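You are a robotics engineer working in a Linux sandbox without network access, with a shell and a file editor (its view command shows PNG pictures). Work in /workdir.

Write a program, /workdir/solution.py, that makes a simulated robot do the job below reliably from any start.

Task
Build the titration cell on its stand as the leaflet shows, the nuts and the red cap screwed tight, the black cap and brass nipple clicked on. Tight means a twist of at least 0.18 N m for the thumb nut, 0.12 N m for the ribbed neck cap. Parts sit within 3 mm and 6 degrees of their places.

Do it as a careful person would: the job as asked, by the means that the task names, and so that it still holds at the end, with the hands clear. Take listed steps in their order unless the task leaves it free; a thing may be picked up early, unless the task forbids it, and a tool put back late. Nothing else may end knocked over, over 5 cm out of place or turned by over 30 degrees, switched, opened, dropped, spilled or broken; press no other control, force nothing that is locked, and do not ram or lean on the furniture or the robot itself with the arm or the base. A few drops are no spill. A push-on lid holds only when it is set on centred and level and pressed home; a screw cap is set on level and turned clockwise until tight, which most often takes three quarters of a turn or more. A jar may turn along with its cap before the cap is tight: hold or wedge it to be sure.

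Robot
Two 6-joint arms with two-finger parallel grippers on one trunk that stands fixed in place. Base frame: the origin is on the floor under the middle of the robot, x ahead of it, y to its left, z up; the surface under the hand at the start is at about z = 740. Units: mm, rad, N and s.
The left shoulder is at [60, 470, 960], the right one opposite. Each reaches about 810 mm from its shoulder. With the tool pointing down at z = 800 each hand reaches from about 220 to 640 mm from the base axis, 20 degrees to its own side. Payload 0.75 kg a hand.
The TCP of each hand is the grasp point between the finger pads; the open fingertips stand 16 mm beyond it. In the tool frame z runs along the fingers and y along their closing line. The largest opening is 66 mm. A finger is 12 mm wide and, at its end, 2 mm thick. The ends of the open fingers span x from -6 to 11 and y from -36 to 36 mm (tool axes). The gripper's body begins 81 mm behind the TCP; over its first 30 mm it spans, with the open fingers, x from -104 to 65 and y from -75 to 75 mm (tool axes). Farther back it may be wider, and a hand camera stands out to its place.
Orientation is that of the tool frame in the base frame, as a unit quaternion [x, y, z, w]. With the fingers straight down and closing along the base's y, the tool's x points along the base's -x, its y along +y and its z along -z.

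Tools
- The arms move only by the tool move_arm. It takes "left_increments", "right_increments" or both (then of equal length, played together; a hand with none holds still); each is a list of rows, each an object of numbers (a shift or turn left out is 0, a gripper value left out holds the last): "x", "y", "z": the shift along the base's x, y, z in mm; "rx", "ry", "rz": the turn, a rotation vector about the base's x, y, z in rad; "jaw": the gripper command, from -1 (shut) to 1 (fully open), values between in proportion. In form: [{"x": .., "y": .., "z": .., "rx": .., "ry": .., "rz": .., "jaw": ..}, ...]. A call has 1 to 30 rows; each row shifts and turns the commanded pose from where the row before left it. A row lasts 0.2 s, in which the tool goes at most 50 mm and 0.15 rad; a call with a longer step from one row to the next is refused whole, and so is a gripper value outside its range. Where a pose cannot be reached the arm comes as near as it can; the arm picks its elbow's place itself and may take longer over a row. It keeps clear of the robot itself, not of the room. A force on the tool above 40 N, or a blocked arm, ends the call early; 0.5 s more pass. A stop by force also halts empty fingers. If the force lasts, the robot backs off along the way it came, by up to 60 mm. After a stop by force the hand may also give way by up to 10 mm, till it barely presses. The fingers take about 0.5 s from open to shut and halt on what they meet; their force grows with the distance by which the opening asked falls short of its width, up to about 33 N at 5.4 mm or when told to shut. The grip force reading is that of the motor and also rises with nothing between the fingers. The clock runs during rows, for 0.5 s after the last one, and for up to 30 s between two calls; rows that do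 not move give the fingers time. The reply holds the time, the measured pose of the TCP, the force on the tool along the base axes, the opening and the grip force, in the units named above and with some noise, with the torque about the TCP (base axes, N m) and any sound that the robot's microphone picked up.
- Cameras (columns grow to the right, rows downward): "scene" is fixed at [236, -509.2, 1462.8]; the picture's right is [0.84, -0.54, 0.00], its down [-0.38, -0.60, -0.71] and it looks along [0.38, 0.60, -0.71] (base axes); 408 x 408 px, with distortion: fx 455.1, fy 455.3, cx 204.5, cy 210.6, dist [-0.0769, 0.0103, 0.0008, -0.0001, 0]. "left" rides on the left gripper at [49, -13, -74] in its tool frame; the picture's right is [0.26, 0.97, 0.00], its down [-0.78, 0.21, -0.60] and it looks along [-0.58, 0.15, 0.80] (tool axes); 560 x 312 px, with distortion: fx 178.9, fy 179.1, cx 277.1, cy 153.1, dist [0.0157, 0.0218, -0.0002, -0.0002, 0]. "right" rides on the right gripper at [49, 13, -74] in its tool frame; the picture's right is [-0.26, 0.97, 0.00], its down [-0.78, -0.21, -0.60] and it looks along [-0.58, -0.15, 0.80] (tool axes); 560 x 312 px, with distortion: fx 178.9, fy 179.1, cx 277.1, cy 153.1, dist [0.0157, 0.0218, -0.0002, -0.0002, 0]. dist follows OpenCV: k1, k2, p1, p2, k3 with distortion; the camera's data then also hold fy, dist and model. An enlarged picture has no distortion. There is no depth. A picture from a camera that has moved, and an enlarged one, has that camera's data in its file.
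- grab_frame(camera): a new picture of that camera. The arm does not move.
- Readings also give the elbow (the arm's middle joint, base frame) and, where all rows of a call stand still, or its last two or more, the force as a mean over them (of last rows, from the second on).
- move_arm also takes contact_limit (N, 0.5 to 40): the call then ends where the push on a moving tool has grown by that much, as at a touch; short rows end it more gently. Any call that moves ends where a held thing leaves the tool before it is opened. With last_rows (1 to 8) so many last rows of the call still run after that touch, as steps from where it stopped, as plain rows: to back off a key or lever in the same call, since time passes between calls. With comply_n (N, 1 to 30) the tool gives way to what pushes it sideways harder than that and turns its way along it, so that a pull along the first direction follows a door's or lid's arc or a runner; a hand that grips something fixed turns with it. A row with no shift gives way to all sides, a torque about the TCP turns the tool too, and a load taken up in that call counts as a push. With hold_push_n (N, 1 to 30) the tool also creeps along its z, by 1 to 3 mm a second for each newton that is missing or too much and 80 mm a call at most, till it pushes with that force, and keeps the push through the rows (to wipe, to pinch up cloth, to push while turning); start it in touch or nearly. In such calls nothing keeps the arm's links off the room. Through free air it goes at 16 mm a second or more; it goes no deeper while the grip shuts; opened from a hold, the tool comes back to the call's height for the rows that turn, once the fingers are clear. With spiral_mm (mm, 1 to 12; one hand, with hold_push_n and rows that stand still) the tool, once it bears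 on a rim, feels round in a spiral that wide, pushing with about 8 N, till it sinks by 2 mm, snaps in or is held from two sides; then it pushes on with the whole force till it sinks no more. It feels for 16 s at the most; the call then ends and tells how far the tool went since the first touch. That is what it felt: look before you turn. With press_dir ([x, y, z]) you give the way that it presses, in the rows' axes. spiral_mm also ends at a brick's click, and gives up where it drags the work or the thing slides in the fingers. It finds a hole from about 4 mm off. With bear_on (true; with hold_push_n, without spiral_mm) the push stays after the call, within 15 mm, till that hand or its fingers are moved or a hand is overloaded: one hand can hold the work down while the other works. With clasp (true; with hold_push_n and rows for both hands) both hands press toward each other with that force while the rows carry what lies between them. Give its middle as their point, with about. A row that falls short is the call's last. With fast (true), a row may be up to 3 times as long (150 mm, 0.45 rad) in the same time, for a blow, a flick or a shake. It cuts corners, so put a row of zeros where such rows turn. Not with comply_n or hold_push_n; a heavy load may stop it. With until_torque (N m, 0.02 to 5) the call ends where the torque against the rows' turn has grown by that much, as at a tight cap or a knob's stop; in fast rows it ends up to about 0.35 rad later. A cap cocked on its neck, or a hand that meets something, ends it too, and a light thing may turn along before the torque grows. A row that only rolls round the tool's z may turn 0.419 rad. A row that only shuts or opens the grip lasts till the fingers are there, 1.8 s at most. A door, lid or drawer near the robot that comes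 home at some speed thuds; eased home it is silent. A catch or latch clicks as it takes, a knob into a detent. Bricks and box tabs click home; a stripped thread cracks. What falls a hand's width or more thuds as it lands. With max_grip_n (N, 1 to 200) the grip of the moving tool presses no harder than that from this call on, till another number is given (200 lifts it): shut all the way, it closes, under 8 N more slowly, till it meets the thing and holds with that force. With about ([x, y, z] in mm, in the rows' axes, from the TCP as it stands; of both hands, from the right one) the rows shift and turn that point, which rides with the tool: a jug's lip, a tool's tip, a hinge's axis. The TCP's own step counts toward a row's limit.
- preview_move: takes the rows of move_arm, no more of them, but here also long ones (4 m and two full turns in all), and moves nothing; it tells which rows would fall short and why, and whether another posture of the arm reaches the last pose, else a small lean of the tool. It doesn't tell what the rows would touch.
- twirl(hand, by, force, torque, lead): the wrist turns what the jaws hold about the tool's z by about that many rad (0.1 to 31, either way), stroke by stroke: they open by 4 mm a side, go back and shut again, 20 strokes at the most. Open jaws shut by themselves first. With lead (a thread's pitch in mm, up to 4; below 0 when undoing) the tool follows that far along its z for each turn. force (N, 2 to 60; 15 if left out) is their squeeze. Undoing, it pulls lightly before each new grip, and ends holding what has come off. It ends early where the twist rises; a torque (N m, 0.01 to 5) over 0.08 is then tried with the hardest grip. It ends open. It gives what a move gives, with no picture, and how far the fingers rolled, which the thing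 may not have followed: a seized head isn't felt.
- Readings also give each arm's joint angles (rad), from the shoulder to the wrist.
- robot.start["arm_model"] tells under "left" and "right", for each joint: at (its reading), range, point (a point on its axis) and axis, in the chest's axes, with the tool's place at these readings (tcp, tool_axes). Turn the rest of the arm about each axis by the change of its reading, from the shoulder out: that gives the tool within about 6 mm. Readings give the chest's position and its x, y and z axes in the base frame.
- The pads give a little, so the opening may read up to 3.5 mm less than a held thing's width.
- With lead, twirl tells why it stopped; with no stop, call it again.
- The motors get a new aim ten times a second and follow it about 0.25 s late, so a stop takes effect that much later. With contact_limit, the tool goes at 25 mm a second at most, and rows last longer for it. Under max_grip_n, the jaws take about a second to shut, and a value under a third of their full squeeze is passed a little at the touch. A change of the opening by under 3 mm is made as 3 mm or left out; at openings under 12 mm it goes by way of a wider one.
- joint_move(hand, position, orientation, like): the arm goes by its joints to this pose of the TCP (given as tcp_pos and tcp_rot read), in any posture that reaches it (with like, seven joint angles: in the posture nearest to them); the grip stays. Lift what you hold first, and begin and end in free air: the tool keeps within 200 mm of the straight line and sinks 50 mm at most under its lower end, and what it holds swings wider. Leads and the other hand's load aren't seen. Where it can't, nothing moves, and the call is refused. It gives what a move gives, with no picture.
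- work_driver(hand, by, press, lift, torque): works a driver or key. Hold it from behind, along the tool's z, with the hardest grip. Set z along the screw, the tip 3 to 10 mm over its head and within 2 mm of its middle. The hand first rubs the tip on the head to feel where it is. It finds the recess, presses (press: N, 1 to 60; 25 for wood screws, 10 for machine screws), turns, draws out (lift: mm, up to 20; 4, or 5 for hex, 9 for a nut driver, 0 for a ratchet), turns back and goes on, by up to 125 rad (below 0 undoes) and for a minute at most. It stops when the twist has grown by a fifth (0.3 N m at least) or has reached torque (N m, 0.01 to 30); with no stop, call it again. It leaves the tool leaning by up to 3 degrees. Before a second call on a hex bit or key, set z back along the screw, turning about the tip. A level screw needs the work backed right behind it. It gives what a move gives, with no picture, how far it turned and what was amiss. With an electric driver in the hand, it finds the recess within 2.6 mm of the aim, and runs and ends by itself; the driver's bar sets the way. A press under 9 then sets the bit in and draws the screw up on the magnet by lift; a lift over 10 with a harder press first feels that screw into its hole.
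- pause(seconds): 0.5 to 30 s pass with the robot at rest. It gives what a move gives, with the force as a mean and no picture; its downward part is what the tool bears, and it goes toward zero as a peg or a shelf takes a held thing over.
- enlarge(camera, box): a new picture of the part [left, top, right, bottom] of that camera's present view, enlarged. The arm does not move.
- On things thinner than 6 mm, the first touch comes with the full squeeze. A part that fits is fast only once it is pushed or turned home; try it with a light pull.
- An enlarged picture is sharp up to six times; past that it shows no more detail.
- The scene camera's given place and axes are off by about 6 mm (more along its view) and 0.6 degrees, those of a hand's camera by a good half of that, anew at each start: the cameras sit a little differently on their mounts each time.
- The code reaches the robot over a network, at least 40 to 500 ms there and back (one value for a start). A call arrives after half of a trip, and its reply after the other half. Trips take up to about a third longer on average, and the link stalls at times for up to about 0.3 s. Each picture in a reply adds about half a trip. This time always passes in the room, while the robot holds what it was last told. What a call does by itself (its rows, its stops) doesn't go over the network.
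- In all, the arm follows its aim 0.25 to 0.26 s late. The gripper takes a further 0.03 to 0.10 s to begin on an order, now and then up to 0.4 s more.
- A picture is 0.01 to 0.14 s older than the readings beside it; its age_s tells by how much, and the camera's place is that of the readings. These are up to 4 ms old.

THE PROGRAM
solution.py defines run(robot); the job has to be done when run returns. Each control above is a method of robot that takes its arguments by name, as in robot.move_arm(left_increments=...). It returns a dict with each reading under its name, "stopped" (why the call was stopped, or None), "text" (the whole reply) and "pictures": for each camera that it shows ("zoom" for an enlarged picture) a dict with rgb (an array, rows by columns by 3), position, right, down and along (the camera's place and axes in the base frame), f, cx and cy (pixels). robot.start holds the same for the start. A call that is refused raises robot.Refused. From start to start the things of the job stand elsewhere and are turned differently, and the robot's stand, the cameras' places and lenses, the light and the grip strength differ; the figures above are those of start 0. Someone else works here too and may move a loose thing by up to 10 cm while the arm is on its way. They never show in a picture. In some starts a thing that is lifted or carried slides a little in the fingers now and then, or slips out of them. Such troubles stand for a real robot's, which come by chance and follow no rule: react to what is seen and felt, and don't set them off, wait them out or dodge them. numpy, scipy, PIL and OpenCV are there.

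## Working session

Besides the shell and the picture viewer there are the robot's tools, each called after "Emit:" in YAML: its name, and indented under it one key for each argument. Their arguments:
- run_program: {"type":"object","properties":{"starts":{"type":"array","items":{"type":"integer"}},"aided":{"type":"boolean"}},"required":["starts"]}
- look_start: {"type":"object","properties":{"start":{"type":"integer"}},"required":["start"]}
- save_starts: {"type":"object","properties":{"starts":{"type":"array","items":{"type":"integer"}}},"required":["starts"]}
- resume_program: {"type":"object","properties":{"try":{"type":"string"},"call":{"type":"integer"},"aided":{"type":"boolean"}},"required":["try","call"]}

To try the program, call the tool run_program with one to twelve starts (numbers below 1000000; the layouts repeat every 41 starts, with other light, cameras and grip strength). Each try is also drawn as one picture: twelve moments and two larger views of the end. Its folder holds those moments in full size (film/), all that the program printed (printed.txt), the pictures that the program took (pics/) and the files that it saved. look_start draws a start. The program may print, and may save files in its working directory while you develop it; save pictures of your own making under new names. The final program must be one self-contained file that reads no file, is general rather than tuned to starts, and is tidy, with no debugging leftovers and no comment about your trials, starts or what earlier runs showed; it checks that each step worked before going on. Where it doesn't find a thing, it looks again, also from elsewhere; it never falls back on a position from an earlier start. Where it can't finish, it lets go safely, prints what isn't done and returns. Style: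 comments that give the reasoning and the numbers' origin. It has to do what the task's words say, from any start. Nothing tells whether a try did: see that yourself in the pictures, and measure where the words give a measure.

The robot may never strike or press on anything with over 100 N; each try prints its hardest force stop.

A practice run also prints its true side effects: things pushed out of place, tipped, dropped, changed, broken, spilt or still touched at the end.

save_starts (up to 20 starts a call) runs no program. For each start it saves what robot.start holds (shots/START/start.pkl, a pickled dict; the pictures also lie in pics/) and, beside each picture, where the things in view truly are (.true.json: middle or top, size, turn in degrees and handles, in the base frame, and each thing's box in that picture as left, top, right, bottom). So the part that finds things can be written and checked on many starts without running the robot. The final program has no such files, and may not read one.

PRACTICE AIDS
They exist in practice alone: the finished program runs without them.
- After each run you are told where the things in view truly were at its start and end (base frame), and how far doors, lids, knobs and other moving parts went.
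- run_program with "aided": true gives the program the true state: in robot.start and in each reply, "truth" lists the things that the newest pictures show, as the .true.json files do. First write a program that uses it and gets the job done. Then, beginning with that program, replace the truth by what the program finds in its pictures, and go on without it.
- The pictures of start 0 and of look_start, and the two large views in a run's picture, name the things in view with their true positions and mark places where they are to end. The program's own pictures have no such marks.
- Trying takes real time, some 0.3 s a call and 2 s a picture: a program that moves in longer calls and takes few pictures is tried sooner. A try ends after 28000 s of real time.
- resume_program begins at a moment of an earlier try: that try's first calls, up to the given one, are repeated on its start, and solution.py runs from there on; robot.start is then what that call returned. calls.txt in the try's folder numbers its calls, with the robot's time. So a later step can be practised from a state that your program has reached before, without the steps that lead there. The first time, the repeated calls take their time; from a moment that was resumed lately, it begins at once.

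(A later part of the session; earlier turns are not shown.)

View /tmp/m.png

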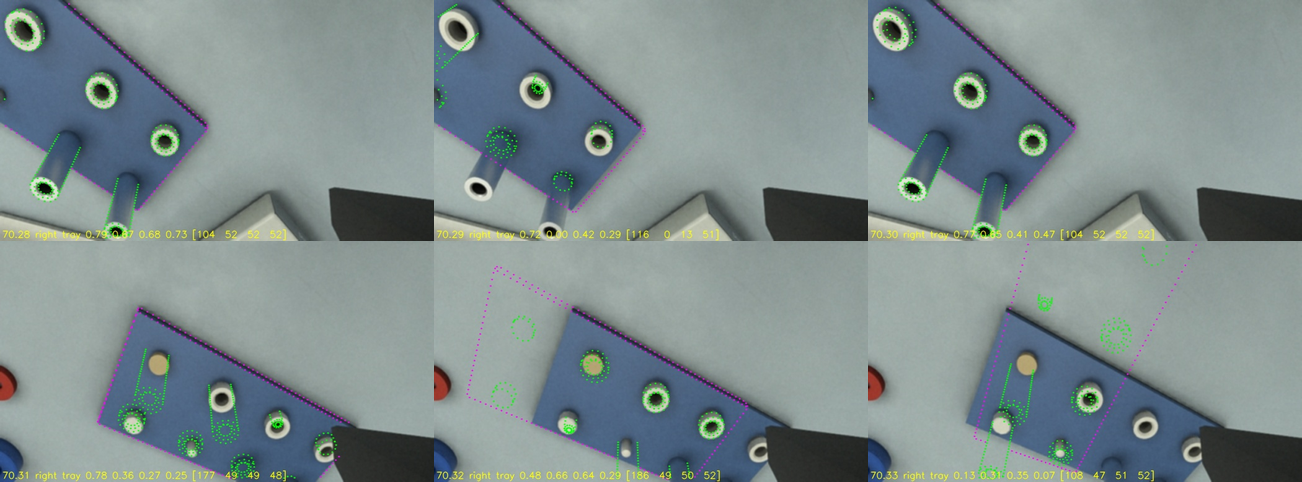

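```bash
cd /workdir && cp dev/stub.py solution.py && cat solution.py && wc -l src/* && cat src/70_find.py
```

```text
import sys; sys.path.insert(0,'/workdir/dev')
from go import *
def run(robot): go(robot)
   209 src/10_geometry.py
   178 src/20_parts.py
   136 src/30_belief.py
   270 src/40_arm.py
   283 src/50_vision.py
   221 src/60_bench.py
   170 src/70_find.py
   369 src/80_skills.py
   118 src/82_fasten.py
   241 src/90_job.py
  2195 total


# ----------------------------------------------------------------------------
# Finding things whose place is not known.
# ----------------------------------------------------------------------------

# How well one view tells the pose of a thing that is propped up on another.
PROPPED_SPREAD = [5, 5, 6, 0.12, 0.12, 0.08]


def lying_spread(kind, R):
    """How well the place of a thing is known that has been found or set down."""
    if all(abs(lean(R) - lean(rest)) > 0.01 for rest in kind.rests()):
        return PROPPED_SPREAD
    on_side = abs(R[2, 2]) < 0.7
    return [2.5, 2.5, 0.05 + 0.4 * on_side, 0.03 * on_side, 0.03 * on_side, 0.02 * kind.keyed + 0.1 * on_side]


class Finder(Bench):
    # A thing in full view shows edges along 0.5 to 0.75 of its outline;
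    # laid on some other thing, the outline gets 0.4 at most.
    SURE, LIKELY, MAYBE = 0.6, 0.45, 0.3
    # Points whose views, about 200 by 350 mm each, cover the bench with overlap.
    GRID = [np.array([x, y, TABLE + 10]) for i, y in enumerate((400, 220, 40, -70, -220))
            for x in (380, 520, 660)[::(-1) ** i]]

    def overlook(self, target, margin=105, arm=None, swung=0.0, tilt=0.15, roll=0.0, distance=330):
        """Views from high above, as steep as the arm's reach allows: one, or none."""
        arm = arm or (self.left if target[1] > 0 else self.right)
        camera, tilts = arm.camera, np.r_[np.arange(tilt, 1.0, 0.15), np.arange(tilt, -0.5, -0.15)[1:]]
        with contextlib.suppress(Hitch):
            self.park(arm.other)
            room = Room(self, arm)
            for tilt in tilts:
                R = tool(bearing(target - arm.shoulder) + swung, tilt, roll)
                q = arm.solve(target - R @ (camera.p + camera.R @ SIGHT * distance), R)
                if arm.strain(q) < 4 and room.left(q, OPENING) >= 22:
                    self.go(arm, q, OPENING)
                    return [camera.shoot(target[None], margin)]
        return []

    def taken(self, kind, pose, depth):
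        """True if a thing could not lie there: so deep within another, or where one like it is."""
        surface, middle = kind.skin @ pose[1].T + pose[0], Body(kind.solids, *pose).middle
        return any(t.body().clearance(surface, 0) < -depth or t.kind is kind and norm(t.body().middle - middle) < 15
                   for t in self.things)

    def match(self, thing, family, view, pixel, floor, rests, propped=False):
        """How well the thing, resting on the floor in one of these ways and with its
        patch near the pixel, can be made to fit: a share of its outline, and the pose."""
        kind, blockers, guesses = thing.kind, self.blockers(view, family), []
        patch, reach = kind.patch[:3], (6 + 0.5 * kind.patch[3]) * view.scale()
        for rest in rests:
            # A turn by one step moves the outline by 7 px, the width of an edge in the maps.
            size = norm((kind.skin - patch) @ rest[:2].T).max() * view.scale()
            turns = int(2 * np.pi * size / 7) if kind.keyed or abs(rest[2, 2]) < 0.99 else 1
            height = floor - ((kind.skin - patch) @ rest[2]).min()
            for R in (rz(2 * np.pi * i / turns) @ rest for i in range(turns)):
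                P, T = view.outline(Body(kind.solids, view.hit(pixel, height) - R @ patch, R), [], -reach)
                for score, shift in view.shifts(P, T, reach, 1) if len(P) > 7 else ():
                    guesses.append((score * len(P) ** 0.5, view.hit(pixel + shift, height) - R @ patch, R))
        best, tried = (0.0, None), []
        for _, p, R in sorted(guesses, key=lambda guess: -guess[0]):
            if (len(tried) < 3 + 3 * propped and all(abs(R - other).max() > 0.15 for other in tried)
                    and not self.taken(kind, (p, R), 10)):
                tried.append(R)
                thing.put(None, p, R, PROPPED_SPREAD if propped else [4, 4, 1, 0.01, 0.01, 0.04])
                fit = Fit(view, family, blockers).run(1)
                whole = sum(len(view.outline(body, [], -np.inf)[0]) for body in fit.bodies)
                found = fit.bodies[0].moved(fit.twist[:6], fit.bodies[0].middle)
                share = fit.support @ fit.count / (fit.count.sum() + 0.4 * (whole - fit.count.sum()))
                pose = np.r_[found.p[:2], p[2]], turn(EZ * fit.twist[5]) @ R
                if propped:
                    # With more freedom an outline fits better by chance, too.
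                    share, pose = share - 0.04, (found.p, found.R)
                if share > best[0] and not self.taken(kind, pose, 6 if propped else 3):
                    best = share, pose
        return best

    def pick_out(self, thing, family, views, fallen):
        """The best match among the likeliest patches of some views."""
        kind, best = thing.kind, (0.0, None)
        shelves = [(t.body(), solid) for t in self.things for solid in t.kind.solids
                   if fallen and isinstance(solid, Block) and lean(t.pose()[1]) < 0.1]
        blobs = [(view, *blob) for view in views
                 for blob in view.blobs(kind.colour, kind.patch[3], self.blockers(view, family), shelves)]
        blobs.sort(key=lambda blob: -blob[1])
        tries = [(blob, [np.eye(3)], False) for blob in blobs[:6]]
        if fallen:
            tries = [(blob, kind.rests(), False) for blob in blobs[:10]]
            tries += [(blob, kind.leans(), True) for blob in blobs[:3 if kind.colour else 0]]
        for (view, strength, pixel, floor), rests, propped in tries:
            m = self.match(thing, family, view, pixel, floor, rests, propped)
            self.log("  blob", thing.name, strength, views.index(view), propped, m[0], m[1] and m[1][0], m[1] and lean(m[1][1]) / DEG)
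            best = max(best, m, key=lambda match: match[0])
            if best[0] > self.SURE:
                break
        return best

    def find(self, thing, views=(), fallen=False):
        """Looks in the given views, then round its last place and on over the whole
        bench, and then all over again from other sides. What has fallen may lie on
        any of its sides, and on other things."""
        family, last = self.family(thing), np.r_[thing.pose()[0][:2], TABLE + 10]
        self.things = [t for t in self.things if t not in family]
        points = [last] + sorted(self.GRID, key=lambda point: norm(point - last))
        fresh = ((self.overlook(point, 115, swung=swung, tilt=tilt), sweep)
                 for sweep, (swung, tilt) in enumerate(((0, 0.15), (0.6, 0.45), (-0.6, 0.45))) for point in points)
        best = 0.0, None
        for views, sweep in itertools.chain([(views, 0)], fresh):
            share, pose = self.pick_out(thing, family, views, fallen)
            # A look from nearer tells a true match from a chance one.
            if self.MAYBE < share and (fallen or share < self.SURE):
                body = Body(thing.kind.solids, *pose)
                views = self.overlook(body.middle, body.size + 15, tilt=0.3, distance=200 + body.size)
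                share, pose = self.pick_out(thing, family, views, fallen) if views else (share, pose)
            self.log("find", thing.name, share, pose and pose[0])
            # Once the whole bench has shown nothing better, a fainter match will do.
            share, pose = best = max(best, (share, pose), key=lambda match: match[0])
            if share > self.LIKELY - 0.04 * sweep:
                thing.put(None, *pose, lying_spread(thing.kind, pose[1]))
                self.things += family
                if fallen:
                    body = thing.body()
                    for view in self.overlook(body.middle, body.size + 15, None, 0.6, 0.6, distance=200 + body.size):
                        self.fit(view, thing)
                return
        raise Trouble("the %s is nowhere to be seen" % thing.name)

    def calibrate(self, stand):
        """Finds each arm's errors by looking at the stand from unlike postures."""
        stand.loosen([25, 25, 0, 0, 0, 0.06])
        for arm in self.arms:
            seen = 0
            # The first views are fitted far from the truth; they are taken again at the end.
            for tilt, swung, roll in ((0.1, 0, 0), (0.7, -0.4, 0.5), (0.6, 0.4, -0.6), (0.3, 0.3, 1.2),
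                                      (0.4, -0.3, -1.2), (0.75, 0, 0), (0.1, 0, 0)):
                for view in self.overlook(stand.point(0, 0, 60), 95, arm, swung, tilt, roll, 290):
                    seen += self.fit(view, stand)
            if seen < 4:
                raise Trouble("the %s hand's camera does not make out the stand" % arm.side)

    def find_leaflet(self):
        """It leans by 30 degrees at the far end of the hands' reach, and only has to
        be kept clear of. Its panels look alike, so the fit is begun at several places."""
        leaflet = self.add("leaflet", LEAFLET)
        guesses = [(None, (720, y, TABLE + 3), ry(30 * DEG)) for y in range(-40, 260, 35)]
        for tilt, arm in itertools.product((0.9, 0.7, 0.5), self.arms):
            for view in self.overlook(np.array([760, 130, 850.0]), 280, arm, tilt=tilt, distance=480):
                if self.try_out(view, leaflet, guesses, [15, 12, 2, 0.005, 0.01, 0.04]):
                    self.log("leaflet", leaflet.p)
                    self.things.append(leaflet)
                    return

    def survey(self):
        stand = self.add("stand", STAND)
        self.find(stand)
        # Its two long sides are alike but for the label, which faces the worker.
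        if stand.R[0, 1] < 0:
            stand.R = stand.R @ rz(np.pi)
        self.calibrate(stand)
        self.find_leaflet()
        tray, rack = self.add("tray", TRAY), self.add("rack", RACK)
        for name, (kind, x, y) in POCKETS.items():
            self.add(name, kind, Seat(tray, (x, y, 4 - kind.foot), 6))
        for name, (kind, x) in HOLES.items():
            self.add(name, kind, Seat(rack, (x, 0, RACK.top), -kind.foot))
        views = [view for point in self.GRID for view in self.overlook(point)]
        for thing in [tray, rack] + [self.add(name, kind) for name, kind in LOOSE.items()]:
            self.find(thing, views)
```

```bash
cd /workdir && cat src/90_job.py
```

```text
# ----------------------------------------------------------------------------
# The job.
# ----------------------------------------------------------------------------

class Job(Fitter):
    def __init__(self, robot):
        super().__init__(robot)
        self.to_do = [*POCKETS, *LOOSE, *HOLES]

    # --- when something is amiss ---

    def confirm(self, thing):
        """Looks at the stand, the tray or the rack from above. If it is not where it was,
        its outline is sought as far as it may have been moved, which is 10 cm."""
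        p, R = thing.p, thing.R
        family, middle = [t for t in self.family(thing) if t in self.things], thing.point(0, 0, thing.kind.top / 2)
        thing.loosen([3, 3, 0, 0, 0, 0.03])
        for view in self.overlook(middle, thing.kind.radius + 15, tilt=0.45, distance=300):
            if self.fit(view, *family):
                return
        guesses = [(None, p, rz(angle) @ R) for angle in np.arange(-0.75, 0.8, 0.15)]
        for swung in (0, 0.6, -0.6):
            for view in self.overlook(middle, thing.kind.radius + 110, None, swung, 0.3, distance=360):
                if self.try_out(view, thing, guesses, [35, 35, 0.05, 0, 0, 0.05]):
                    return
        thing.put(None, p, R, lying_spread(thing.kind, R))
        self.find(thing)

    def stuck_in(self, thing, base, at, entry):
        """Looks whether a thing sits in a seat or a pocket, perhaps high, or cocked in
        its mouth. What one view suggests, the next has to bear out."""
        leans = [np.eye(3)] + [turn(size * rz(k * np.pi / 3)[0]) for size in (0.25, 0.5) for k in range(6)]
        foot, last = thing.kind.foot * EZ, thing.pose()
        turned = rz(bearing(base.pose()[1].T @ last[1][:, 0]))
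        guesses = ([(base, at + (entry - 4) * EZ + foot - W @ foot, W @ turned) for W in leans]
                   + [(base, at + height * EZ, turned) for height in np.arange(0, entry - 4, 6)])
        middle = base.point(*at + (thing.kind.top + entry) / 2 * EZ)
        size, found = thing.body().size, False
        for swung, tilt in ((0, 0.8), (0.7, 0.5), (-0.7, 0.5), (0.3, 0.2)):
            for view in self.overlook(middle, size + 12, None, swung, tilt, distance=190 + size):
                if found and self.fit(view, thing, least=0.48):
                    return True
                found = self.try_out(view, thing, guesses, [1.5, 1.5, 3, 0.07, 0.07, 0])
        thing.put(None, *last, np.zeros(6))
        return False

    def recover(self, thing, seat):
        """Finds out how things stand after a hitch: whether the stand is still in its
        place, how the thing is held, or else where it has got to."""
        stand, holder = self.named["stand"], next((arm for arm in self.arms if thing.parent is arm and arm.held), None)
        for arm in self.arms:
            if arm is not holder:
                arm.let_go()
        if holder or thing is stand:
            self.confirm(stand)
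            if holder and not self.refit(holder, thing):
                self.put_down(thing)
            return
        # What was let go near its pocket or its seat has most likely dropped into that.
        last, rest = thing.pose(), [t for t in self.things if t is not thing]
        slots = [slot for slot in (thing.home, seat) if slot and not lean(slot.R)
                 and norm((slot.pose()[0] - last[0])[:2]) < 40]
        if thing.parent in self.arms:
            self.things = rest
            thing.put(None, *last, np.zeros(6))
        self.confirm(stand)
        self.things = rest
        self.save("lost")
        for slot in slots:
            if slot is thing.home:
                self.confirm(slot.base)
            if self.stuck_in(thing, slot.base, slot.at, slot.entry):
                self.things.append(thing)
                return
        self.find(thing, fallen=True)

    def persist(self, thing, seat, step):
        """Does a step until it tells that it has worked."""
        hitch = None
        for _ in range(8):
            try:
                if hitch:
                    self.recover(thing, seat)
                hitch = None
                if step():
                    return
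                self.log("AGAIN", thing.name)
            except Hitch as new:
                self.log("LOST", thing.name, new)
                hitch = new
        raise Trouble("the %s does not come right: %s" % (thing.name, hitch or "it is not as it should be"))

    # --- the stand's place ---

    def workplace(self, stand):
        """Screwing needs an upright hand, which cannot reach the middle of the bench.
        Returns the nearest place for the stand where it can, and what lies in the way."""
        home, R = stand.pose()
        screws = [R @ (*at, 190) for at in (*POSTS, NECK)]
        foot = STAND.skin[STAND.skin[:, 2] < 12][::2] @ R.T
        others = [(t, t.body()) for t in self.things if t.parent is None and t is not stand]

        places = []
        for x, y in itertools.product(range(360, 540, 10), range(0, 170, 10)):
            p = np.array([x, y, TABLE])
            cost = (sum(self.effort(p + at, 0).min() for at in screws)
                    + self.effort(p + 150 * EZ, 0.1).min()       # one hand reaches into the cup,
                    + self.effort(p + 200 * EZ, 0.6).max())      # and both reach the top of the cell
            places.append((cost + 0.02 * norm(p - home), p))
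        best = 100, None, None
        for cost, p in sorted(places, key=lambda place: place[0]):
            if cost < best[0]:
                swept = np.vstack([foot + at for at in np.linspace(home, p, 2 + int(norm(p - home) / 20))[1:]])
                near = [t for t, body in others if body.clearance(swept, 20) < 20]
                cost += sum(4 if t.name in LOOSE else np.inf for t in near)
                best = min(best, (cost, p, near), key=lambda place: place[0])
        self.log("workplace", best[0], home, best[1], [t.name for t in best[2] or ()])
        if best[1] is None:
            raise Trouble("there is no place for the stand within reach")
        return best[1:]

    def drag(self, stand, place):
        """Slides the stand by the wall of its ring, which is low enough not to tip it."""
        _, arm, hand = max(((min(ease, self.ease(room, compose((place, stand.R), hand), 10, 50)) - 2 * tilt, room.arm, hand)
                            for room in [Room(self, arm, self.things, alone=True) for arm in self.arms]
                            for tilt in self.TILTS for ease, hand in self.grasps(room.arm, stand, STAND.grip, tilt, 50)),
                           key=lambda way: way[0])
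        self.grasp(arm, stand, STAND.grip, hand)
        goal = compose((place, stand.R), hand)
        # The stand's friction is about 14 N; a pull that is too strong would carry it too far.
        for force in range(9, 30, 3):
            short = (goal[0] - arm.pose()[0]) * [1, 1, 0]
            self.log("   drag", force, short, arm.force)
            if short @ unit(place - stand.p) < 4:
                break
            self.steer(arm, goal, 6, learn=0, push=force * unit(short))
        arm.relax()
        arm.jaw(STAND.grip.width + 10)
        stand.put(None, np.r_[(arm.pose()[0] - stand.R @ hand[0])[:2], TABLE], stand.R, [4, 4, 0.05, 0, 0, 0.1])
        self.rise(arm, 50)
        self.confirm(stand)
        self.log("dragged", stand.p - place, bearing(stand.R[:, 0]) / DEG)

    def pull_near(self, stand):
        place, in_the_way = self.workplace(stand)
        track = [Body(STAND.solids, p, stand.R) for p in np.linspace(stand.p, place, 4)]
        for thing in in_the_way:
            self.persist(thing, None, lambda: self.put_down(thing, track) or True)
        if norm(stand.p - place) > 12:
            self.drag(stand, place)
        return norm(stand.p - place) <= 12

    # --- the steps ---

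    def lay_in(self, bar, seat):
        """The stir bar is to lie in the cup, along the line of the posts. It is let go
        36 mm over the bottom, which is as deep in the cup as the fingers can open."""
        cup, drop = seat.base, 36
        along = bearing(cup.pose()[1].T @ self.named["stand"].R[:, 0])
        turns = [rz(along + end) @ ry(side * np.pi / 2) for end in (0, np.pi) for side in (1, -1)]
        way = self.fetch(bar, [Seat(cup, seat.at + drop * EZ - R[:, 2] * bar.kind.top / 2, seat.entry + 4 - drop, R,
                                    keyed=True, play=4) for R in turns])
        arm, over, hold = way.arm, way.seat, (bar.p, bar.R)
        spin = self.line_up(arm, bar, over)
        # The fingers hide most of the bar, so its hold is better known from the taking.
        bar.put(arm, *hold, self.SLIDE)
        self.sink(arm, self.hand_for(bar, over, spin, 0), (over.entry, 20, 10, 4, 0), 1.0)
        self.log("bar at", cup.body().local(bar.point(0, 0, 12.5)), arm.force)
        arm.jaw(bar.kind.grip.width + over.play)
        bar.put(cup, over.at - drop * EZ, over.R, [5, 5, 0.05, 0, 0, 0.2])
        self.rise(arm, over.entry + 10)
        for view in self.overlook(cup.point(0, 0, 20), 30, arm, distance=230):
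            self.fit(view, bar, cup)
        self.log("SEATED bar", (bar.point(0, 0, 12.5) - cup.pose()[0]) @ self.named["stand"].R, wrap(2 * (bearing(bar.R[:, 2]) - along)) / 2 / DEG)
        return True

    def steps(self):
        """The leaflet's steps 2 to 11: what to do with which part, its seat, and more.
        The entries are the lengths by which two parts overlap."""
        t = self.named
        stand, cup, head = t["stand"], t["cup"], t["head"]
        for ordinal, at in zip(("first", "second"), POSTS):
            yield self.place, ordinal + " spacer", Seat(stand, (*at, 40), 107)
        yield self.place, "cup", Seat(stand, (0, 0, 40), 12)
        # The bar goes in before the gasket narrows the cup's mouth.
        yield self.lay_in, "stir bar", Seat(cup, (0, 0, 7.5), 68, ry(np.pi / 2))
        yield self.place, "gasket", Seat(cup, (0, 0, 75), 6.2)
        yield self.place, "head", Seat(stand, (0, 0, 119.6), 27.4, keyed=True)
        # The torques leave 0.1 N m for the reading's noise and the wrist's own friction.
        for ordinal, at in zip(("first", "second"), POSTS):
            yield self.screw_on, ordinal + " nut", Seat(stand, (*at, 133.6), 13.4), 0.3
        yield self.place, "septum", Seat(head, (*NECK, 28), 9.6)
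        yield self.screw_on, "red cap", Seat(head, (*NECK, 17), 16), 0.22
        # The red cap bars the right hand from the yellow port, which therefore gets
        # the sleeve that is nearest to the left hand.
        sleeves = {"yellow": "first sleeve", "blue": "second sleeve", "green": "third sleeve"}
        for colour, name in sleeves.items():
            yield self.place, name, Seat(head, (*PORTS[colour], 14), 12.5)
        # The far ports come first, so that the hand need not reach over tall parts.
        for name, colour in (("generator", "blue"), ("indicator", "yellow"), ("gas inlet", "green")):
            yield self.place, name, Seat(t[sleeves[colour]], (0, 0, 8.5), -t[name].kind.foot)
        yield self.click_on, "nipple", Seat(t["gas inlet"], (0, 0, 19.7), 8), Grip((12.7, 25), 5.8)
        yield self.click_on, "black cap", Seat(t["indicator"], (0, 0, 23.8), 8), Grip((17, 21), 6)
        yield self.place, "bead tube", Seat(t["generator"], (0, 0, 27), 11)
        yield self.place, "stopper", Seat(t["bead tube"], (0, 0, 47.3), 10)

    def fit_part(self, do, name, seat, *more):
        thing = self.named[name]
        self.left.snapped = self.right.snapped = False
        self.persist(thing, seat, lambda: do(thing, seat, *more))
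        self.to_do.remove(name)

    def work(self):
        self.survey()
        stand = self.named["stand"]
        self.persist(stand, None, lambda: self.pull_near(stand))
        for step in self.steps():
            self.fit_part(*step)

    def withdraw(self):
        """Sets down what a hand still holds, and takes both hands clear."""
        for thing in self.things:
            if thing.parent in self.arms and thing.parent.held:
                with contextlib.suppress(Trouble):
                    self.put_down(thing)
        for arm in self.arms:
            with contextlib.suppress(Trouble):
                arm.let_go()
                self.park(arm)


def run(robot):
    job = Job(robot)
    try:
        job.work()
        print("The titration cell is built.")
    except (Trouble, np.linalg.LinAlgError) as trouble:
        print("Stopped, because %s. Not fitted: %s." % (trouble, ", ".join(job.to_do)))
    job.withdraw()
```

```bash
cd /workdir && cat src/50_vision.py src/60_bench.py
```

```text
# ----------------------------------------------------------------------------
# Seeing: the outlines of known solids are laid on the edges of a picture.
# ----------------------------------------------------------------------------

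# An edge counts by half where the colour changes by this much to a pixel,
# which is about three times the cameras' grain after smoothing.
EDGE = 4.0
# A hand's camera aims along this line above its picture's middle, clear of the fingers.
SIGHT = unit([0, -0.45, 1])
# The corners of the part of the bench that the hands can work on.
BENCH = (230, -330), (790, 560)


class Camera(Frame):
    def __init__(self, robot, belief, name, arms, arm=None):
        picture = robot.start["pictures"][name]
        p, R = self.given(picture)
        # The spreads are the task's figures for how the mounts differ.
        spread = [6, 6, 8, 0.01, 0.01, 0.01]
        if arm:
            p0, R0, _, _ = arm.chain(arm.q)
            p, R, spread = (p - p0) @ R0, R0.T @ R, [3, 3, 3, 0.006, 0.006, 0.006]
        super().__init__(belief, arm, p, R, spread)
        self.robot, self.name, self.arms, self.mount = robot, name, arms, (p, R)
        self.lens = picture["f"], np.array([picture["cx"], picture["cy"]]), picture["dist"][:2]
        self.size = np.array(picture["rgb"].shape[1::-1])

    @staticmethod
    def given(picture):
        axes = np.array([picture["right"], picture["down"], picture["along"]]).T
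        return np.array(picture["position"], float), Rotation.from_matrix(axes).as_matrix()

    def pixels(self, P, pose=None):
        """Where points lie in the whole, distorted picture."""
        (p, R), (f, centre, (k1, k2)) = pose or self.pose(), self.lens
        X = (P - p) @ R
        x = np.clip(X[..., :2] / np.maximum(X[..., 2:], 1), -3, 3)
        rr = np.minimum((x * x).sum(-1, keepdims=True), 3)
        return f * x * (1 + k1 * rr + k2 * rr * rr) + centre

    def shoot(self, P=None, margin=0.0):
        """A view enlarged round the points and a margin (mm), or else the whole."""
        low, high = np.zeros(2), self.size.astype(float)
        if P is not None:
            u = np.clip(self.pixels(P), 0, self.size)
            extra = margin * self.lens[0] / norm(P.mean(0) - self.pose()[0])
            # Beyond six times a picture shows no more.
            half = self.size * np.clip(((np.ptp(u, axis=0) + 2 * extra) / self.size).max(), 1 / 6, 1) / 2
            middle = np.clip((u.min(0) + u.max(0)) / 2, half, self.size - half)
            low, high = np.maximum(middle - half, 0), np.minimum(middle + half, self.size)
        picture = self.robot.enlarge(camera=self.name, box=[*low.tolist(), *high.tolist()])["pictures"]["zoom"]
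        if self.parent:
            # The arm may have crept since it was read; the picture tells by how much.
            p, R = self.given(picture)
            R = R @ self.mount[1].T
            self.parent.q = self.parent.sharpened(self.parent.q, p - R @ self.mount[0], R)
        return View(self, picture)


class View:
    """An undistorted picture."""

    def __init__(self, camera, picture):
        self.camera, self.f = camera, picture["f"]
        self.centre = np.array([picture["cx"], picture["cy"]])
        self.image = cv2.GaussianBlur(picture["rgb"].astype(np.float32), (0, 0), 0.8)
        self.size = np.array(self.image.shape[1::-1])
        self.hands = [body for arm in camera.arms for body in arm.bodies()[:2 if arm is camera.parent else None]]
        self.maps = None
        self.refresh()

    def refresh(self):
        self.eye, self.axes = self.camera.pose()

    def project(self, P):
        X = (P - self.eye) @ self.axes
        return self.f * X[..., :2] / np.maximum(X[..., 2:], 1e-3) + self.centre

    def hit(self, u, z):
        """Where the sight lines through pixels come down to the height z."""
        rays = (u - self.centre) / self.f @ self.axes.T[:2] + self.axes[:, 2]
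        return self.eye + rays * ((z - self.eye[2]) / np.minimum(rays[..., 2], -0.1))[..., None]

    def scale(self):
        """Pixels to a mm on the bench."""
        return self.f / norm(self.hit(self.size / 2, TABLE) - self.eye)

    def inside(self, u, margin=3):
        return ((u > margin) & (u < self.size - 1 - margin)).all(-1)

    def across(self, P, T):
        """The direction, in the picture, across edges with these tangents."""
        return unit(self.project(P + 0.05 * T) - self.project(P))[..., ::-1] * [1, -1]

    def rates(self, P, n, about):
        """How a shift, and a turn round `about`, move the points along n (px)."""
        X = (P - self.eye) @ self.axes
        g = (np.c_[n, -(n * X[:, :2]).sum(1) / X[:, 2]] * self.f / X[:, 2:]) @ self.axes.T
        return np.c_[g, np.cross(P - about, g)]

    def outline(self, body, blockers, margin=3):
        """Those edge points of a body that the camera can see, 6 px apart."""
        P, T, N = body.edges(self.eye, max(6 * norm(body.middle - self.eye) / self.f, 0.8))
        seen = np.flatnonzero(self.inside(self.project(P), margin))
        # Tested a hair off the surface, and toward the eye where one solid meets another.
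        test = P + 0.05 * N + 0.8 * unit(self.eye - P)
        for blocker in [body] + blockers:
            seen = seen[~blocker.hides(self.eye, test[seen])]
        return P[seen], T[seen]

    def peaks(self, u, n, reach):
        """Offsets and strengths (0 to 1) of the edges crossed by short lines along n."""
        s = np.arange(-reach - 2, reach + 3, dtype=np.float32)
        profile = 0
        for k in (-2.5, 0, 2.5):
            at = ((u + k * n[:, ::-1] * [1, -1])[:, None] + s[:, None] * n[:, None]).astype(np.float32)
            profile = profile + cv2.remap(self.image, at[..., 0], at[..., 1], cv2.INTER_LINEAR,
                                          borderMode=cv2.BORDER_REPLICATE)
        slope = norm(profile[:, 2:] - profile[:, :-2]) / 6
        a, b, c = slope[:, :-2], slope[:, 1:-1], slope[:, 2:]
        top = (b >= a) & (b > c) & (b > 0.3 * EDGE)
        offsets = s[2:-2] + np.where(top, 0.5 * (a - c) / np.minimum(a - 2 * b + c, -1e-6), 0)
        return offsets, np.where(top, b * b / (b * b + EDGE ** 2), 0)

    def edge_maps(self):
        """At half size, for each of 12 directions: how much an edge stands out there."""
        if self.maps is None:
            small = cv2.resize(self.image, None, fx=0.5, fy=0.5, interpolation=cv2.INTER_AREA)
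            gx, gy = (cv2.Sobel(small, cv2.CV_32F, *d) / 16 for d in ((1, 0), (0, 1)))
            xx, xy, yy = (gx * gx).sum(2), (gx * gy).sum(2), (gy * gy).sum(2)
            total, maps = xx + yy + 1e-6, []
            for angle in np.arange(12) * np.pi / 6:
                along = np.clip(((xx - yy) * np.cos(angle) + 2 * xy * np.sin(angle)) / total, 0, 1)
                m = (along ** 3 * total / (total + EDGE ** 2)).astype(np.float32)
                m = cv2.GaussianBlur(cv2.dilate(m, np.ones((2, 2))), (0, 0), 1.0)
                maps.append(m - 0.7 * cv2.blur(m, (15, 15)))
            self.maps = np.array(maps)
        return self.maps

    def tints(self):
        """Red and blue against green, and brightness (of less weight: it goes with
        the light), as logarithms of their ratios to the bench top. That takes out
        the camera's cast; the top is the pale thing that fills most of a view."""
        ratios = np.log((self.image + 10) / (np.percentile(self.image, 70, (0, 1)) + 10))
        return ratios @ np.array([[1, -1, 0], [0, -1, 1], [0.133, 0.133, 0.133]], np.float32).T

    def blobs(self, colour, radius, blockers, shelves):
        """Patches about so wide that have this colour or, with no colour given, any edges:
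        their strength, their pixel and the height of the top that they lie on. That is the
        bench's or a shelf's (a body and a block of it); other blockers are left out."""
        if colour is None:
            mask = self.edge_maps().max(0).clip(0)
        else:
            mask = (norm(self.tints()[::2, ::2] - colour) < 0.45 * norm(colour)).astype(np.float32)
        v, u = 2 * np.mgrid[0:mask.shape[0]:2, 0:mask.shape[1]:2]
        pixels, floor = np.c_[u.ravel(), v.ravel()], np.full(u.size, TABLE)
        for body, block in shelves:
            top = body.p[2] + block.middle[2] + block.half[2]
            floor[(block.distance(body.local(self.hit(pixels, top))) < 1) & (floor < top)] = top
        P = self.hit(pixels, floor + 1.5)
        taken = ((P[:, :2] < BENCH[0]) | (P[:, :2] > BENCH[1])).any(1)
        for blocker in blockers:
            taken |= blocker.hides(self.eye, P)
        floor, square = floor.reshape(u.shape), np.ones((3, 3))
        taken = cv2.dilate(taken.reshape(u.shape).astype(np.uint8), square) | (
            cv2.morphologyEx(floor, cv2.MORPH_GRADIENT, square) > 1)
        mask = mask * (1 - cv2.resize(taken, mask.shape[::-1]))
        size = radius * self.scale() / 2
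        inner, outer = (cv2.GaussianBlur(mask, (0, 0), k * size, borderType=cv2.BORDER_CONSTANT) for k in (0.7, 1.6))
        strength = inner - outer
        tops = np.argwhere((strength == cv2.dilate(strength, np.ones((7, 7)))) & (strength > 0.015))
        return [(strength[y, x], 2.0 * np.array([x, y]), floor[y // 2, x // 2]) for y, x in tops]

    def shifts(self, P, T, reach, count):
        """The best few shifts (px) of an outline, each with its score."""
        maps, half, skip = self.edge_maps(), int(reach / 2) + 1, max(1, len(P) // 250)
        P, T = P[::skip], T[::skip]
        directions = np.round(bearing(self.across(P, T).T) / np.pi * 12).astype(int) % 12
        score = np.zeros((2 * half + 1, 2 * half + 1), np.float32)
        for (x, y), d in zip(np.round((self.project(P) - 0.5) / 2).astype(int) - half, directions):
            x0, y0 = max(x, 0), max(y, 0)
            part = maps[d, y0:max(y + 2 * half + 1, 0), x0:max(x + 2 * half + 1, 0)]
            score[y0 - y:y0 - y + part.shape[0], x0 - x:x0 - x + part.shape[1]] += part
        best = []
        for _ in range(count):
            y, x = np.unravel_index(score.argmax(), score.shape)
            best.append((score[y, x] / len(P), 2.0 * np.array([x - half, y - half])))
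            score[max(y - 3, 0):y + 4, max(x - 3, 0):x + 4] = -np.inf
        return best


class Fit:
    """Moves things, as far as what is known allows, onto the edges of one view."""

    def __init__(self, view, things, blockers):
        self.view, self.things, self.blockers = view, things, blockers
        self.bodies = [thing.body() for thing in things]
        self.A = np.vstack([thing.jacobian(body.middle) - view.camera.jacobian(body.middle)
                            for thing, body in zip(things, self.bodies)])
        # The models are a little off too: by 0.06 mm, and 0.2 % in size, hence in depth.
        self.prior = self.A @ things[0].belief.cov @ self.A.T
        for i, body in enumerate(self.bodies):
            ray = 0.002 * (body.middle - view.eye)
            self.prior[6 * i:6 * i + 6, 6 * i:6 * i + 6] += (
                np.diag([0.06] * 3 + [0.1 / body.size] * 3) ** 2 + np.pad(np.outer(ray, ray), (0, 3)))
        self.twist, self.information, self.support, self.count = None, None, None, None

    def outlines(self, twist, margin=3):
        bodies = [b.moved(x, b.middle) for b, x in zip(self.bodies, twist.reshape(-1, 6))]
        return [self.view.outline(b, [o for o in bodies if o is not b] + self.blockers, margin)
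                for b in bodies]

    def starts(self, count):
        """First guesses: where a search finds the first thing and those that go with it."""
        view, middle, size = self.view, self.bodies[0].middle, len(self.prior)
        together = [i for i, thing in enumerate(self.things) if thing.rides_on(self.things[0])]
        outlines = self.outlines(np.zeros(size), -100)
        P, T = (np.vstack(a) for a in zip(*[outlines[i] for i in together]))
        if len(P) < 8:
            return [np.zeros(size)]
        # What is uncertain splits into shifts of the outline, which are searched
        # all at once, and changes of its shape, which are tried one by one.
        G = np.pad(view.rates(np.array([P.mean(0)] * 2), np.eye(2), middle), ((0, 0), (0, size - 6)))
        spread = G @ self.prior @ G.T
        gain = np.linalg.solve(spread, G @ self.prior).T
        reach = 3 * np.sqrt(np.linalg.eigvalsh(spread)[1])
        values, vectors = np.linalg.eigh(self.prior - gain @ G @ self.prior)
        root = vectors * np.sqrt(np.maximum(values, 0))
        _, change, modes = np.linalg.svd(view.rates(P, view.across(P, T), middle) @ root[:6] / len(P) ** 0.5, False)
        levels = [np.linspace(-1, 1, 2 * n + 1) * 2.4 * n / (n + 0.5) for n in np.minimum(
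            (change[:3] / 2.2).astype(int), (5, 2, 1))]
        found = []
        for level in itertools.product(*levels):
            twist = root @ modes[:3].T @ level
            if norm(level) < 2.7:
                outlines = self.outlines(twist, -reach / 2)
                P, T = (np.vstack(a) for a in zip(*[outlines[i] for i in together]))
                for score, shift in view.shifts(P, T, reach + 2, count) if len(P) > 7 else ():
                    found.append((score, twist + gain @ shift))
        found.sort(key=lambda f: -f[0])
        return [twist for _, twist in found[:count]] or [np.zeros(size)]

    def refine(self, twist, blurs):
        """Each point is drawn to the edges near it, `near` shrinking from round to round."""
        view, stiffness, size = self.view, np.linalg.inv(self.prior), len(self.prior)
        for blur in blurs:
            outlines = self.outlines(twist)
            owner = np.concatenate([np.full(len(P), i) for i, (P, _) in enumerate(outlines)])
            count = np.bincount(owner, minlength=len(outlines))
            if len(owner) < 8:
                return twist, np.zeros((size, size)), 0.0 * count, count
            P, T = (np.vstack(a) for a in zip(*outlines))
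            n, J, step = view.across(P, T), np.zeros((len(P), size)), np.zeros(size)
            offsets, strengths = view.peaks(view.project(P), n, int(3 * blur) + 2)
            for i, body in enumerate(self.bodies):
                mine = owner == i
                J[mine, 6 * i:6 * i + 6] = view.rates(P[mine], n[mine], body.middle + twist[6 * i:6 * i + 3])
            for _ in range(6):
                pull = strengths * np.exp(-0.5 * ((offsets - (J @ step)[:, None]) / blur) ** 2)
                total = pull.sum(1)
                weight = total / (total + 0.25)
                # Neighbouring points err together, so each counts for a quarter.
                weighted = J.T * weight / (4 * blur ** 2)
                information = weighted @ J
                step = np.linalg.solve(information + stiffness,
                                       weighted @ ((pull * offsets).sum(1) / (total + 1e-9)) - stiffness @ twist)
            twist = twist + step
        support = np.bincount(owner, weight, len(count)) / np.maximum(count, 1)
        return twist, information, support / [thing.kind.bold for thing in self.things], count

    def run(self, count=3):
        def merit(result):
            twist, _, support, points = result
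            return support @ points / (points.sum() + 10) - 0.002 * twist @ np.linalg.solve(self.prior, twist)

        self.twist, self.information, self.support, self.count = max(
            (self.refine(twist, (5, 2.5, 1.4, 0.9)) for twist in self.starts(count)), key=merit)
        return self

    def accept(self):
        self.things[0].belief.update(self.A, self.prior, self.twist, self.information)


# ----------------------------------------------------------------------------
# The bench: what stands where, how a hand gets somewhere, where to look from.
# ----------------------------------------------------------------------------

# The play of a part in a pocket or a hole.
SLOT_SPREAD = [0.6, 0.6, 0.2, 0.015, 0.015, 0]


def compose(a, b):
    return a[0] + a[1] @ b[0], a[1] @ b[1]


def inverse(a):
    return -a[0] @ a[1], a[1].T


def raised(pose, height):
    return pose[0] + height * EZ, pose[1]


def backed(pose, length):
    """A hand drawn back along its fingers."""
    return pose[0] - length * pose[1][:, 2], pose[1]


class Seat:
    """Where a part belongs, on another or (with no base) on the bench, and how far
    above that it comes free. keyed: it may not be turned about the vertical.
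    play: by how much the fingers open there."""

    def __init__(self, base, at, entry, R=np.eye(3), keyed=False, play=8.0):
        self.base, self.at, self.entry, self.R = base, np.array(at, float), entry, R
        self.keyed, self.play = keyed, play

    def pose(self, spin=0.0):
        p, R = self.base.pose() if self.base else (np.zeros(3), np.eye(3))
        return p + R @ self.at, rz(bearing(R[:, 0]) + spin) @ self.R


class Room:
    """What one hand, and what it carries, has to keep clear of. alone: for planning a
    place of work, which the other arm will leave.  berth: more room round all things."""
    # The robot keeps its arms apart, and off its trunk (which ends at x = 160), by
    # their readings; these may be 25 mm off.
    ARMS_APART, TRUNK = 25, 170

    def __init__(self, bench, arm, skip=(), also=(), alone=False, berth=0):
        self.arm, self.berth, self.trunk = arm, berth, self.TRUNK + 15 * alone
        things = [t for t in bench.things if t not in skip]
        self.standing = [t.body() for t in things if not t.rides_on(arm)]
        self.other = [] if alone else arm.other.bodies() + list(also)
        self.cargo = [t.kind.skin @ t.R.T + t.p for t in things if t.parent is arm]

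    def left(self, q, gap=None, far=25.0):
        """The clearance at these joint readings, if it is under `far`."""
        arm, aside = self.arm, EY * (self.arm.gap if gap is None else gap) / 2
        p, R = arm.pose(q)
        P = np.vstack([FINGER_SKIN + aside, FINGER_SKIN * [1, -1, 1] - aside, PALM_SKIN, *self.cargo]) @ R.T + p
        forearm = np.linspace(*arm.chain(arm.bent(q))[3][2:4], 8)
        far = min(far, P[:, 2].min() - TABLE, P[:, 0].min() - self.trunk)
        for bodies, extra in ((self.standing, self.berth), (self.other, self.ARMS_APART)):
            for body in bodies:
                if norm(body.middle - p) < body.size + 280:
                    far = body.clearance(P, far + extra) - extra
                if body.corners[:, 2].max() > forearm[:, 2].min() - 100:
                    far = body.clearance(forearm, far + extra + LINK.radius) - extra - LINK.radius
        return far


class Bench:
    def __init__(self, robot):
        self.robot, self.belief = robot, Belief()
        self.named, self.things = {}, []      # all things, and those whose place is known
        self.left, self.right = self.arms = [Arm(robot, self.belief, side) for side in ("left", "right")]
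        self.left.other, self.right.other = self.right, self.left
        self.scene = Camera(robot, self.belief, "scene", self.arms)
        for arm in self.arms:
            arm.camera = Camera(robot, self.belief, arm.side, self.arms, arm)
            arm.anchor()

    def add(self, name, kind, home=None):
        """A thing in its pocket or hole, or else about the middle of the bench."""
        thing = self.named[name] = Thing(self.belief, name, kind, home)
        thing.put(*((home.base, home.at) if home else (None, (480, 50, TABLE))), np.eye(3), SLOT_SPREAD)
        return thing

    def family(self, thing):
        return [t for t in self.named.values() if t.rides_on(thing)]

    # --- moving ---

    def rest(self, arm):
        """High up at its own side, clear of the other arm's work."""
        return arm.solve(np.array([330, -arm.sign * 330, 1020.0]), tool(arm.sign * 0.5, 0.2))

    def shaft(self, arm, room, q):
        """Ways straight up from a posture, by rising height, that are no tighter than it."""
        ways, start, spare = [[q]], arm.pose(q), room.left(q)
        least = min(max(spare - 2.5, min(spare - 1, -1.5)), 12)
        for height in (30, 60, 100, 150, 210):
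            last = arm.pose(ways[-1][-1])
            # Where the arm is too short to rise straight, the hand draws back as it rises.
            for back in (0, 20, 50):
                goal = last[0] + back * unit(arm.shoulder - last[0]) * [1, 1, 0]
                leg = arm.line(last, (np.r_[goal[:2], start[0][2] + height], start[1]), 12)
                if leg and min(room.left(s) for s in leg) > least:
                    ways.append(ways[-1] + leg)
                    break
            else:
                break
        return ways

    def back_out(self, arm, room):
        """A short move out of a tight place, in the direction that gains the most room."""
        p, R = arm.pose()
        legs = [arm.line((p, R), (p + 25 * unit(way), R), 6)
                for way in itertools.product((0, -1, 1), (0, -1, 1), (1, 0)) if any(way)]
        if any(legs) and room.left(arm.q) < 12:
            arm.follow(max(filter(None, legs), key=lambda leg: np.mean([room.left(q) for q in leg])), learn=0)

    def go(self, arm, goal, jaw=None):
        """Up as far as need be, across with 18 mm to spare, and down to the goal."""
        if goal is None:
            raise Hitch("the %s hand cannot reach its goal" % arm.side)
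        room, best = Room(self, arm), (2.0, None)
        gap = max(arm.gap, jaw or 0)

        def routes():
            yield [arm.q], [], [goal]
            ups, downs = self.shaft(arm, room, arm.q), self.shaft(arm, room, goal)
            pairs = sorted(itertools.product(ups, downs), key=lambda pair: len(pair[0]) + len(pair[1]))
            yield from ((up, [], down) for up, down in pairs[1:])
            yield from ((up, [self.rest(arm)], down) for up, down in pairs)

        for up, via, down in routes():
            stops, spare = [up[-1], *via, down[-1]], 18.0
            across = [q for a, b in zip(stops, stops[1:]) for q in arm.joint_path(a, b, 25)]
            for q in [up[-1], *across[::-1]]:
                spare = room.left(q, gap, spare)
                if spare <= best[0]:
                    break
            else:
                best = spare, (up, across, down)
                if spare >= 18:
                    break
        if best[1] is None:
            self.back_out(arm, room)
            raise Hitch("the %s arm has no free way" % arm.side)
        up, across, down = best[1]
        if len(up) > 1:
            arm.follow(up[1:], learn=0)
        arm.follow(arm.eased(across), jaw=jaw)
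        if len(down) > 1:
            arm.follow(arm.eased(down[-2::-1]))

    def park(self, arm):
        if abs(arm.q - self.rest(arm)).max() > 0.1:
            self.go(arm, self.rest(arm))

    # --- looking ---

    def blockers(self, view, skip=()):
        return view.hands + [t.body() for t in self.things if t not in skip]

    def vantage(self, arm, target, bodies, radius, unlike=(), also=(), near=190):
        """Goes where its camera sees most of the bodies within `radius` of the
        target, from a side unlike the given sight lines. False if nowhere."""
        room, camera, options = Room(self, arm, also=also), arm.camera, []
        jaw = None if arm.held else OPENING
        blockers = [b for b in room.standing + room.other[:5] if norm(b.middle - target) < b.size + 250]
        sight = camera.R @ SIGHT
        for swung, tilt, distance in itertools.product(
                (0, -0.35, 0.35, -0.7, 0.7), (0.2, 0.45, 0.7, 0.9, 1.1), (near, near + 45, near + 100)):
            R = tool(bearing(target - arm.shoulder) + swung, tilt)
            q = arm.solve(target - R @ (camera.p + sight * distance), R)
            if q is not None:
                novelty = min([norm(np.cross(R @ sight, unit(line))) for line in unlike] + [0.9])
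                worth = novelty * np.sin(1.2 * tilt + 0.6) * (near / distance) ** 0.5 - 0.02 * arm.strain(q)
                options.append((worth - 0.03 * abs(q - arm.q).max(), q, target - R @ sight * distance))
        best, best_q = 0.0, None
        for worth, q, eye in sorted(options, key=lambda option: -option[0]):
            if worth > best and room.left(q, jaw) >= 22:
                share = 1.0
                for body in bodies:
                    P, _, N = body.edges(eye, 2 + radius / 10)
                    P = (P + 0.05 * N + 0.8 * unit(eye - P))[norm(P - target) < radius]
                    P = P[~body.hides(eye, P)]
                    count = len(P)
                    for blocker in blockers:
                        P = P[~blocker.hides(eye, P)]
                    share *= (len(P) + 1) / (count + 1)
                if worth * share > best:
                    best, best_q = worth * share, q
        if best_q is not None:
            self.go(arm, best_q, jaw)
        return best_q is not None

    def fit(self, view, *things, judged=1, least=0.4):
        """Lays the things on the view. True, and learnt from, if the first so many
        show edges along at least this share of their outline."""
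        view.refresh()
        fit = Fit(view, things, self.blockers(view, things)).run()
        count = fit.count[:judged]
        good = count.sum() >= 12 and fit.support[:judged] @ count > least * count.sum()
        if good:
            fit.accept()
        return good

    def try_out(self, view, thing, guesses, spread):
        """Fits a thing from the best of some guesses (parent, p, R). True if it is there."""
        def merit(guess):
            thing.put(*guess, spread)
            fit = Fit(view, [thing], self.blockers(view, [thing])).run(2)
            # By chance, an outline lies on some edge along about a third of its length.
            return (fit.support[0] - 0.35) * fit.count[0]

        view.refresh()
        thing.put(*max(guesses, key=merit), spread)
        return self.fit(view, thing, least=0.48)
```

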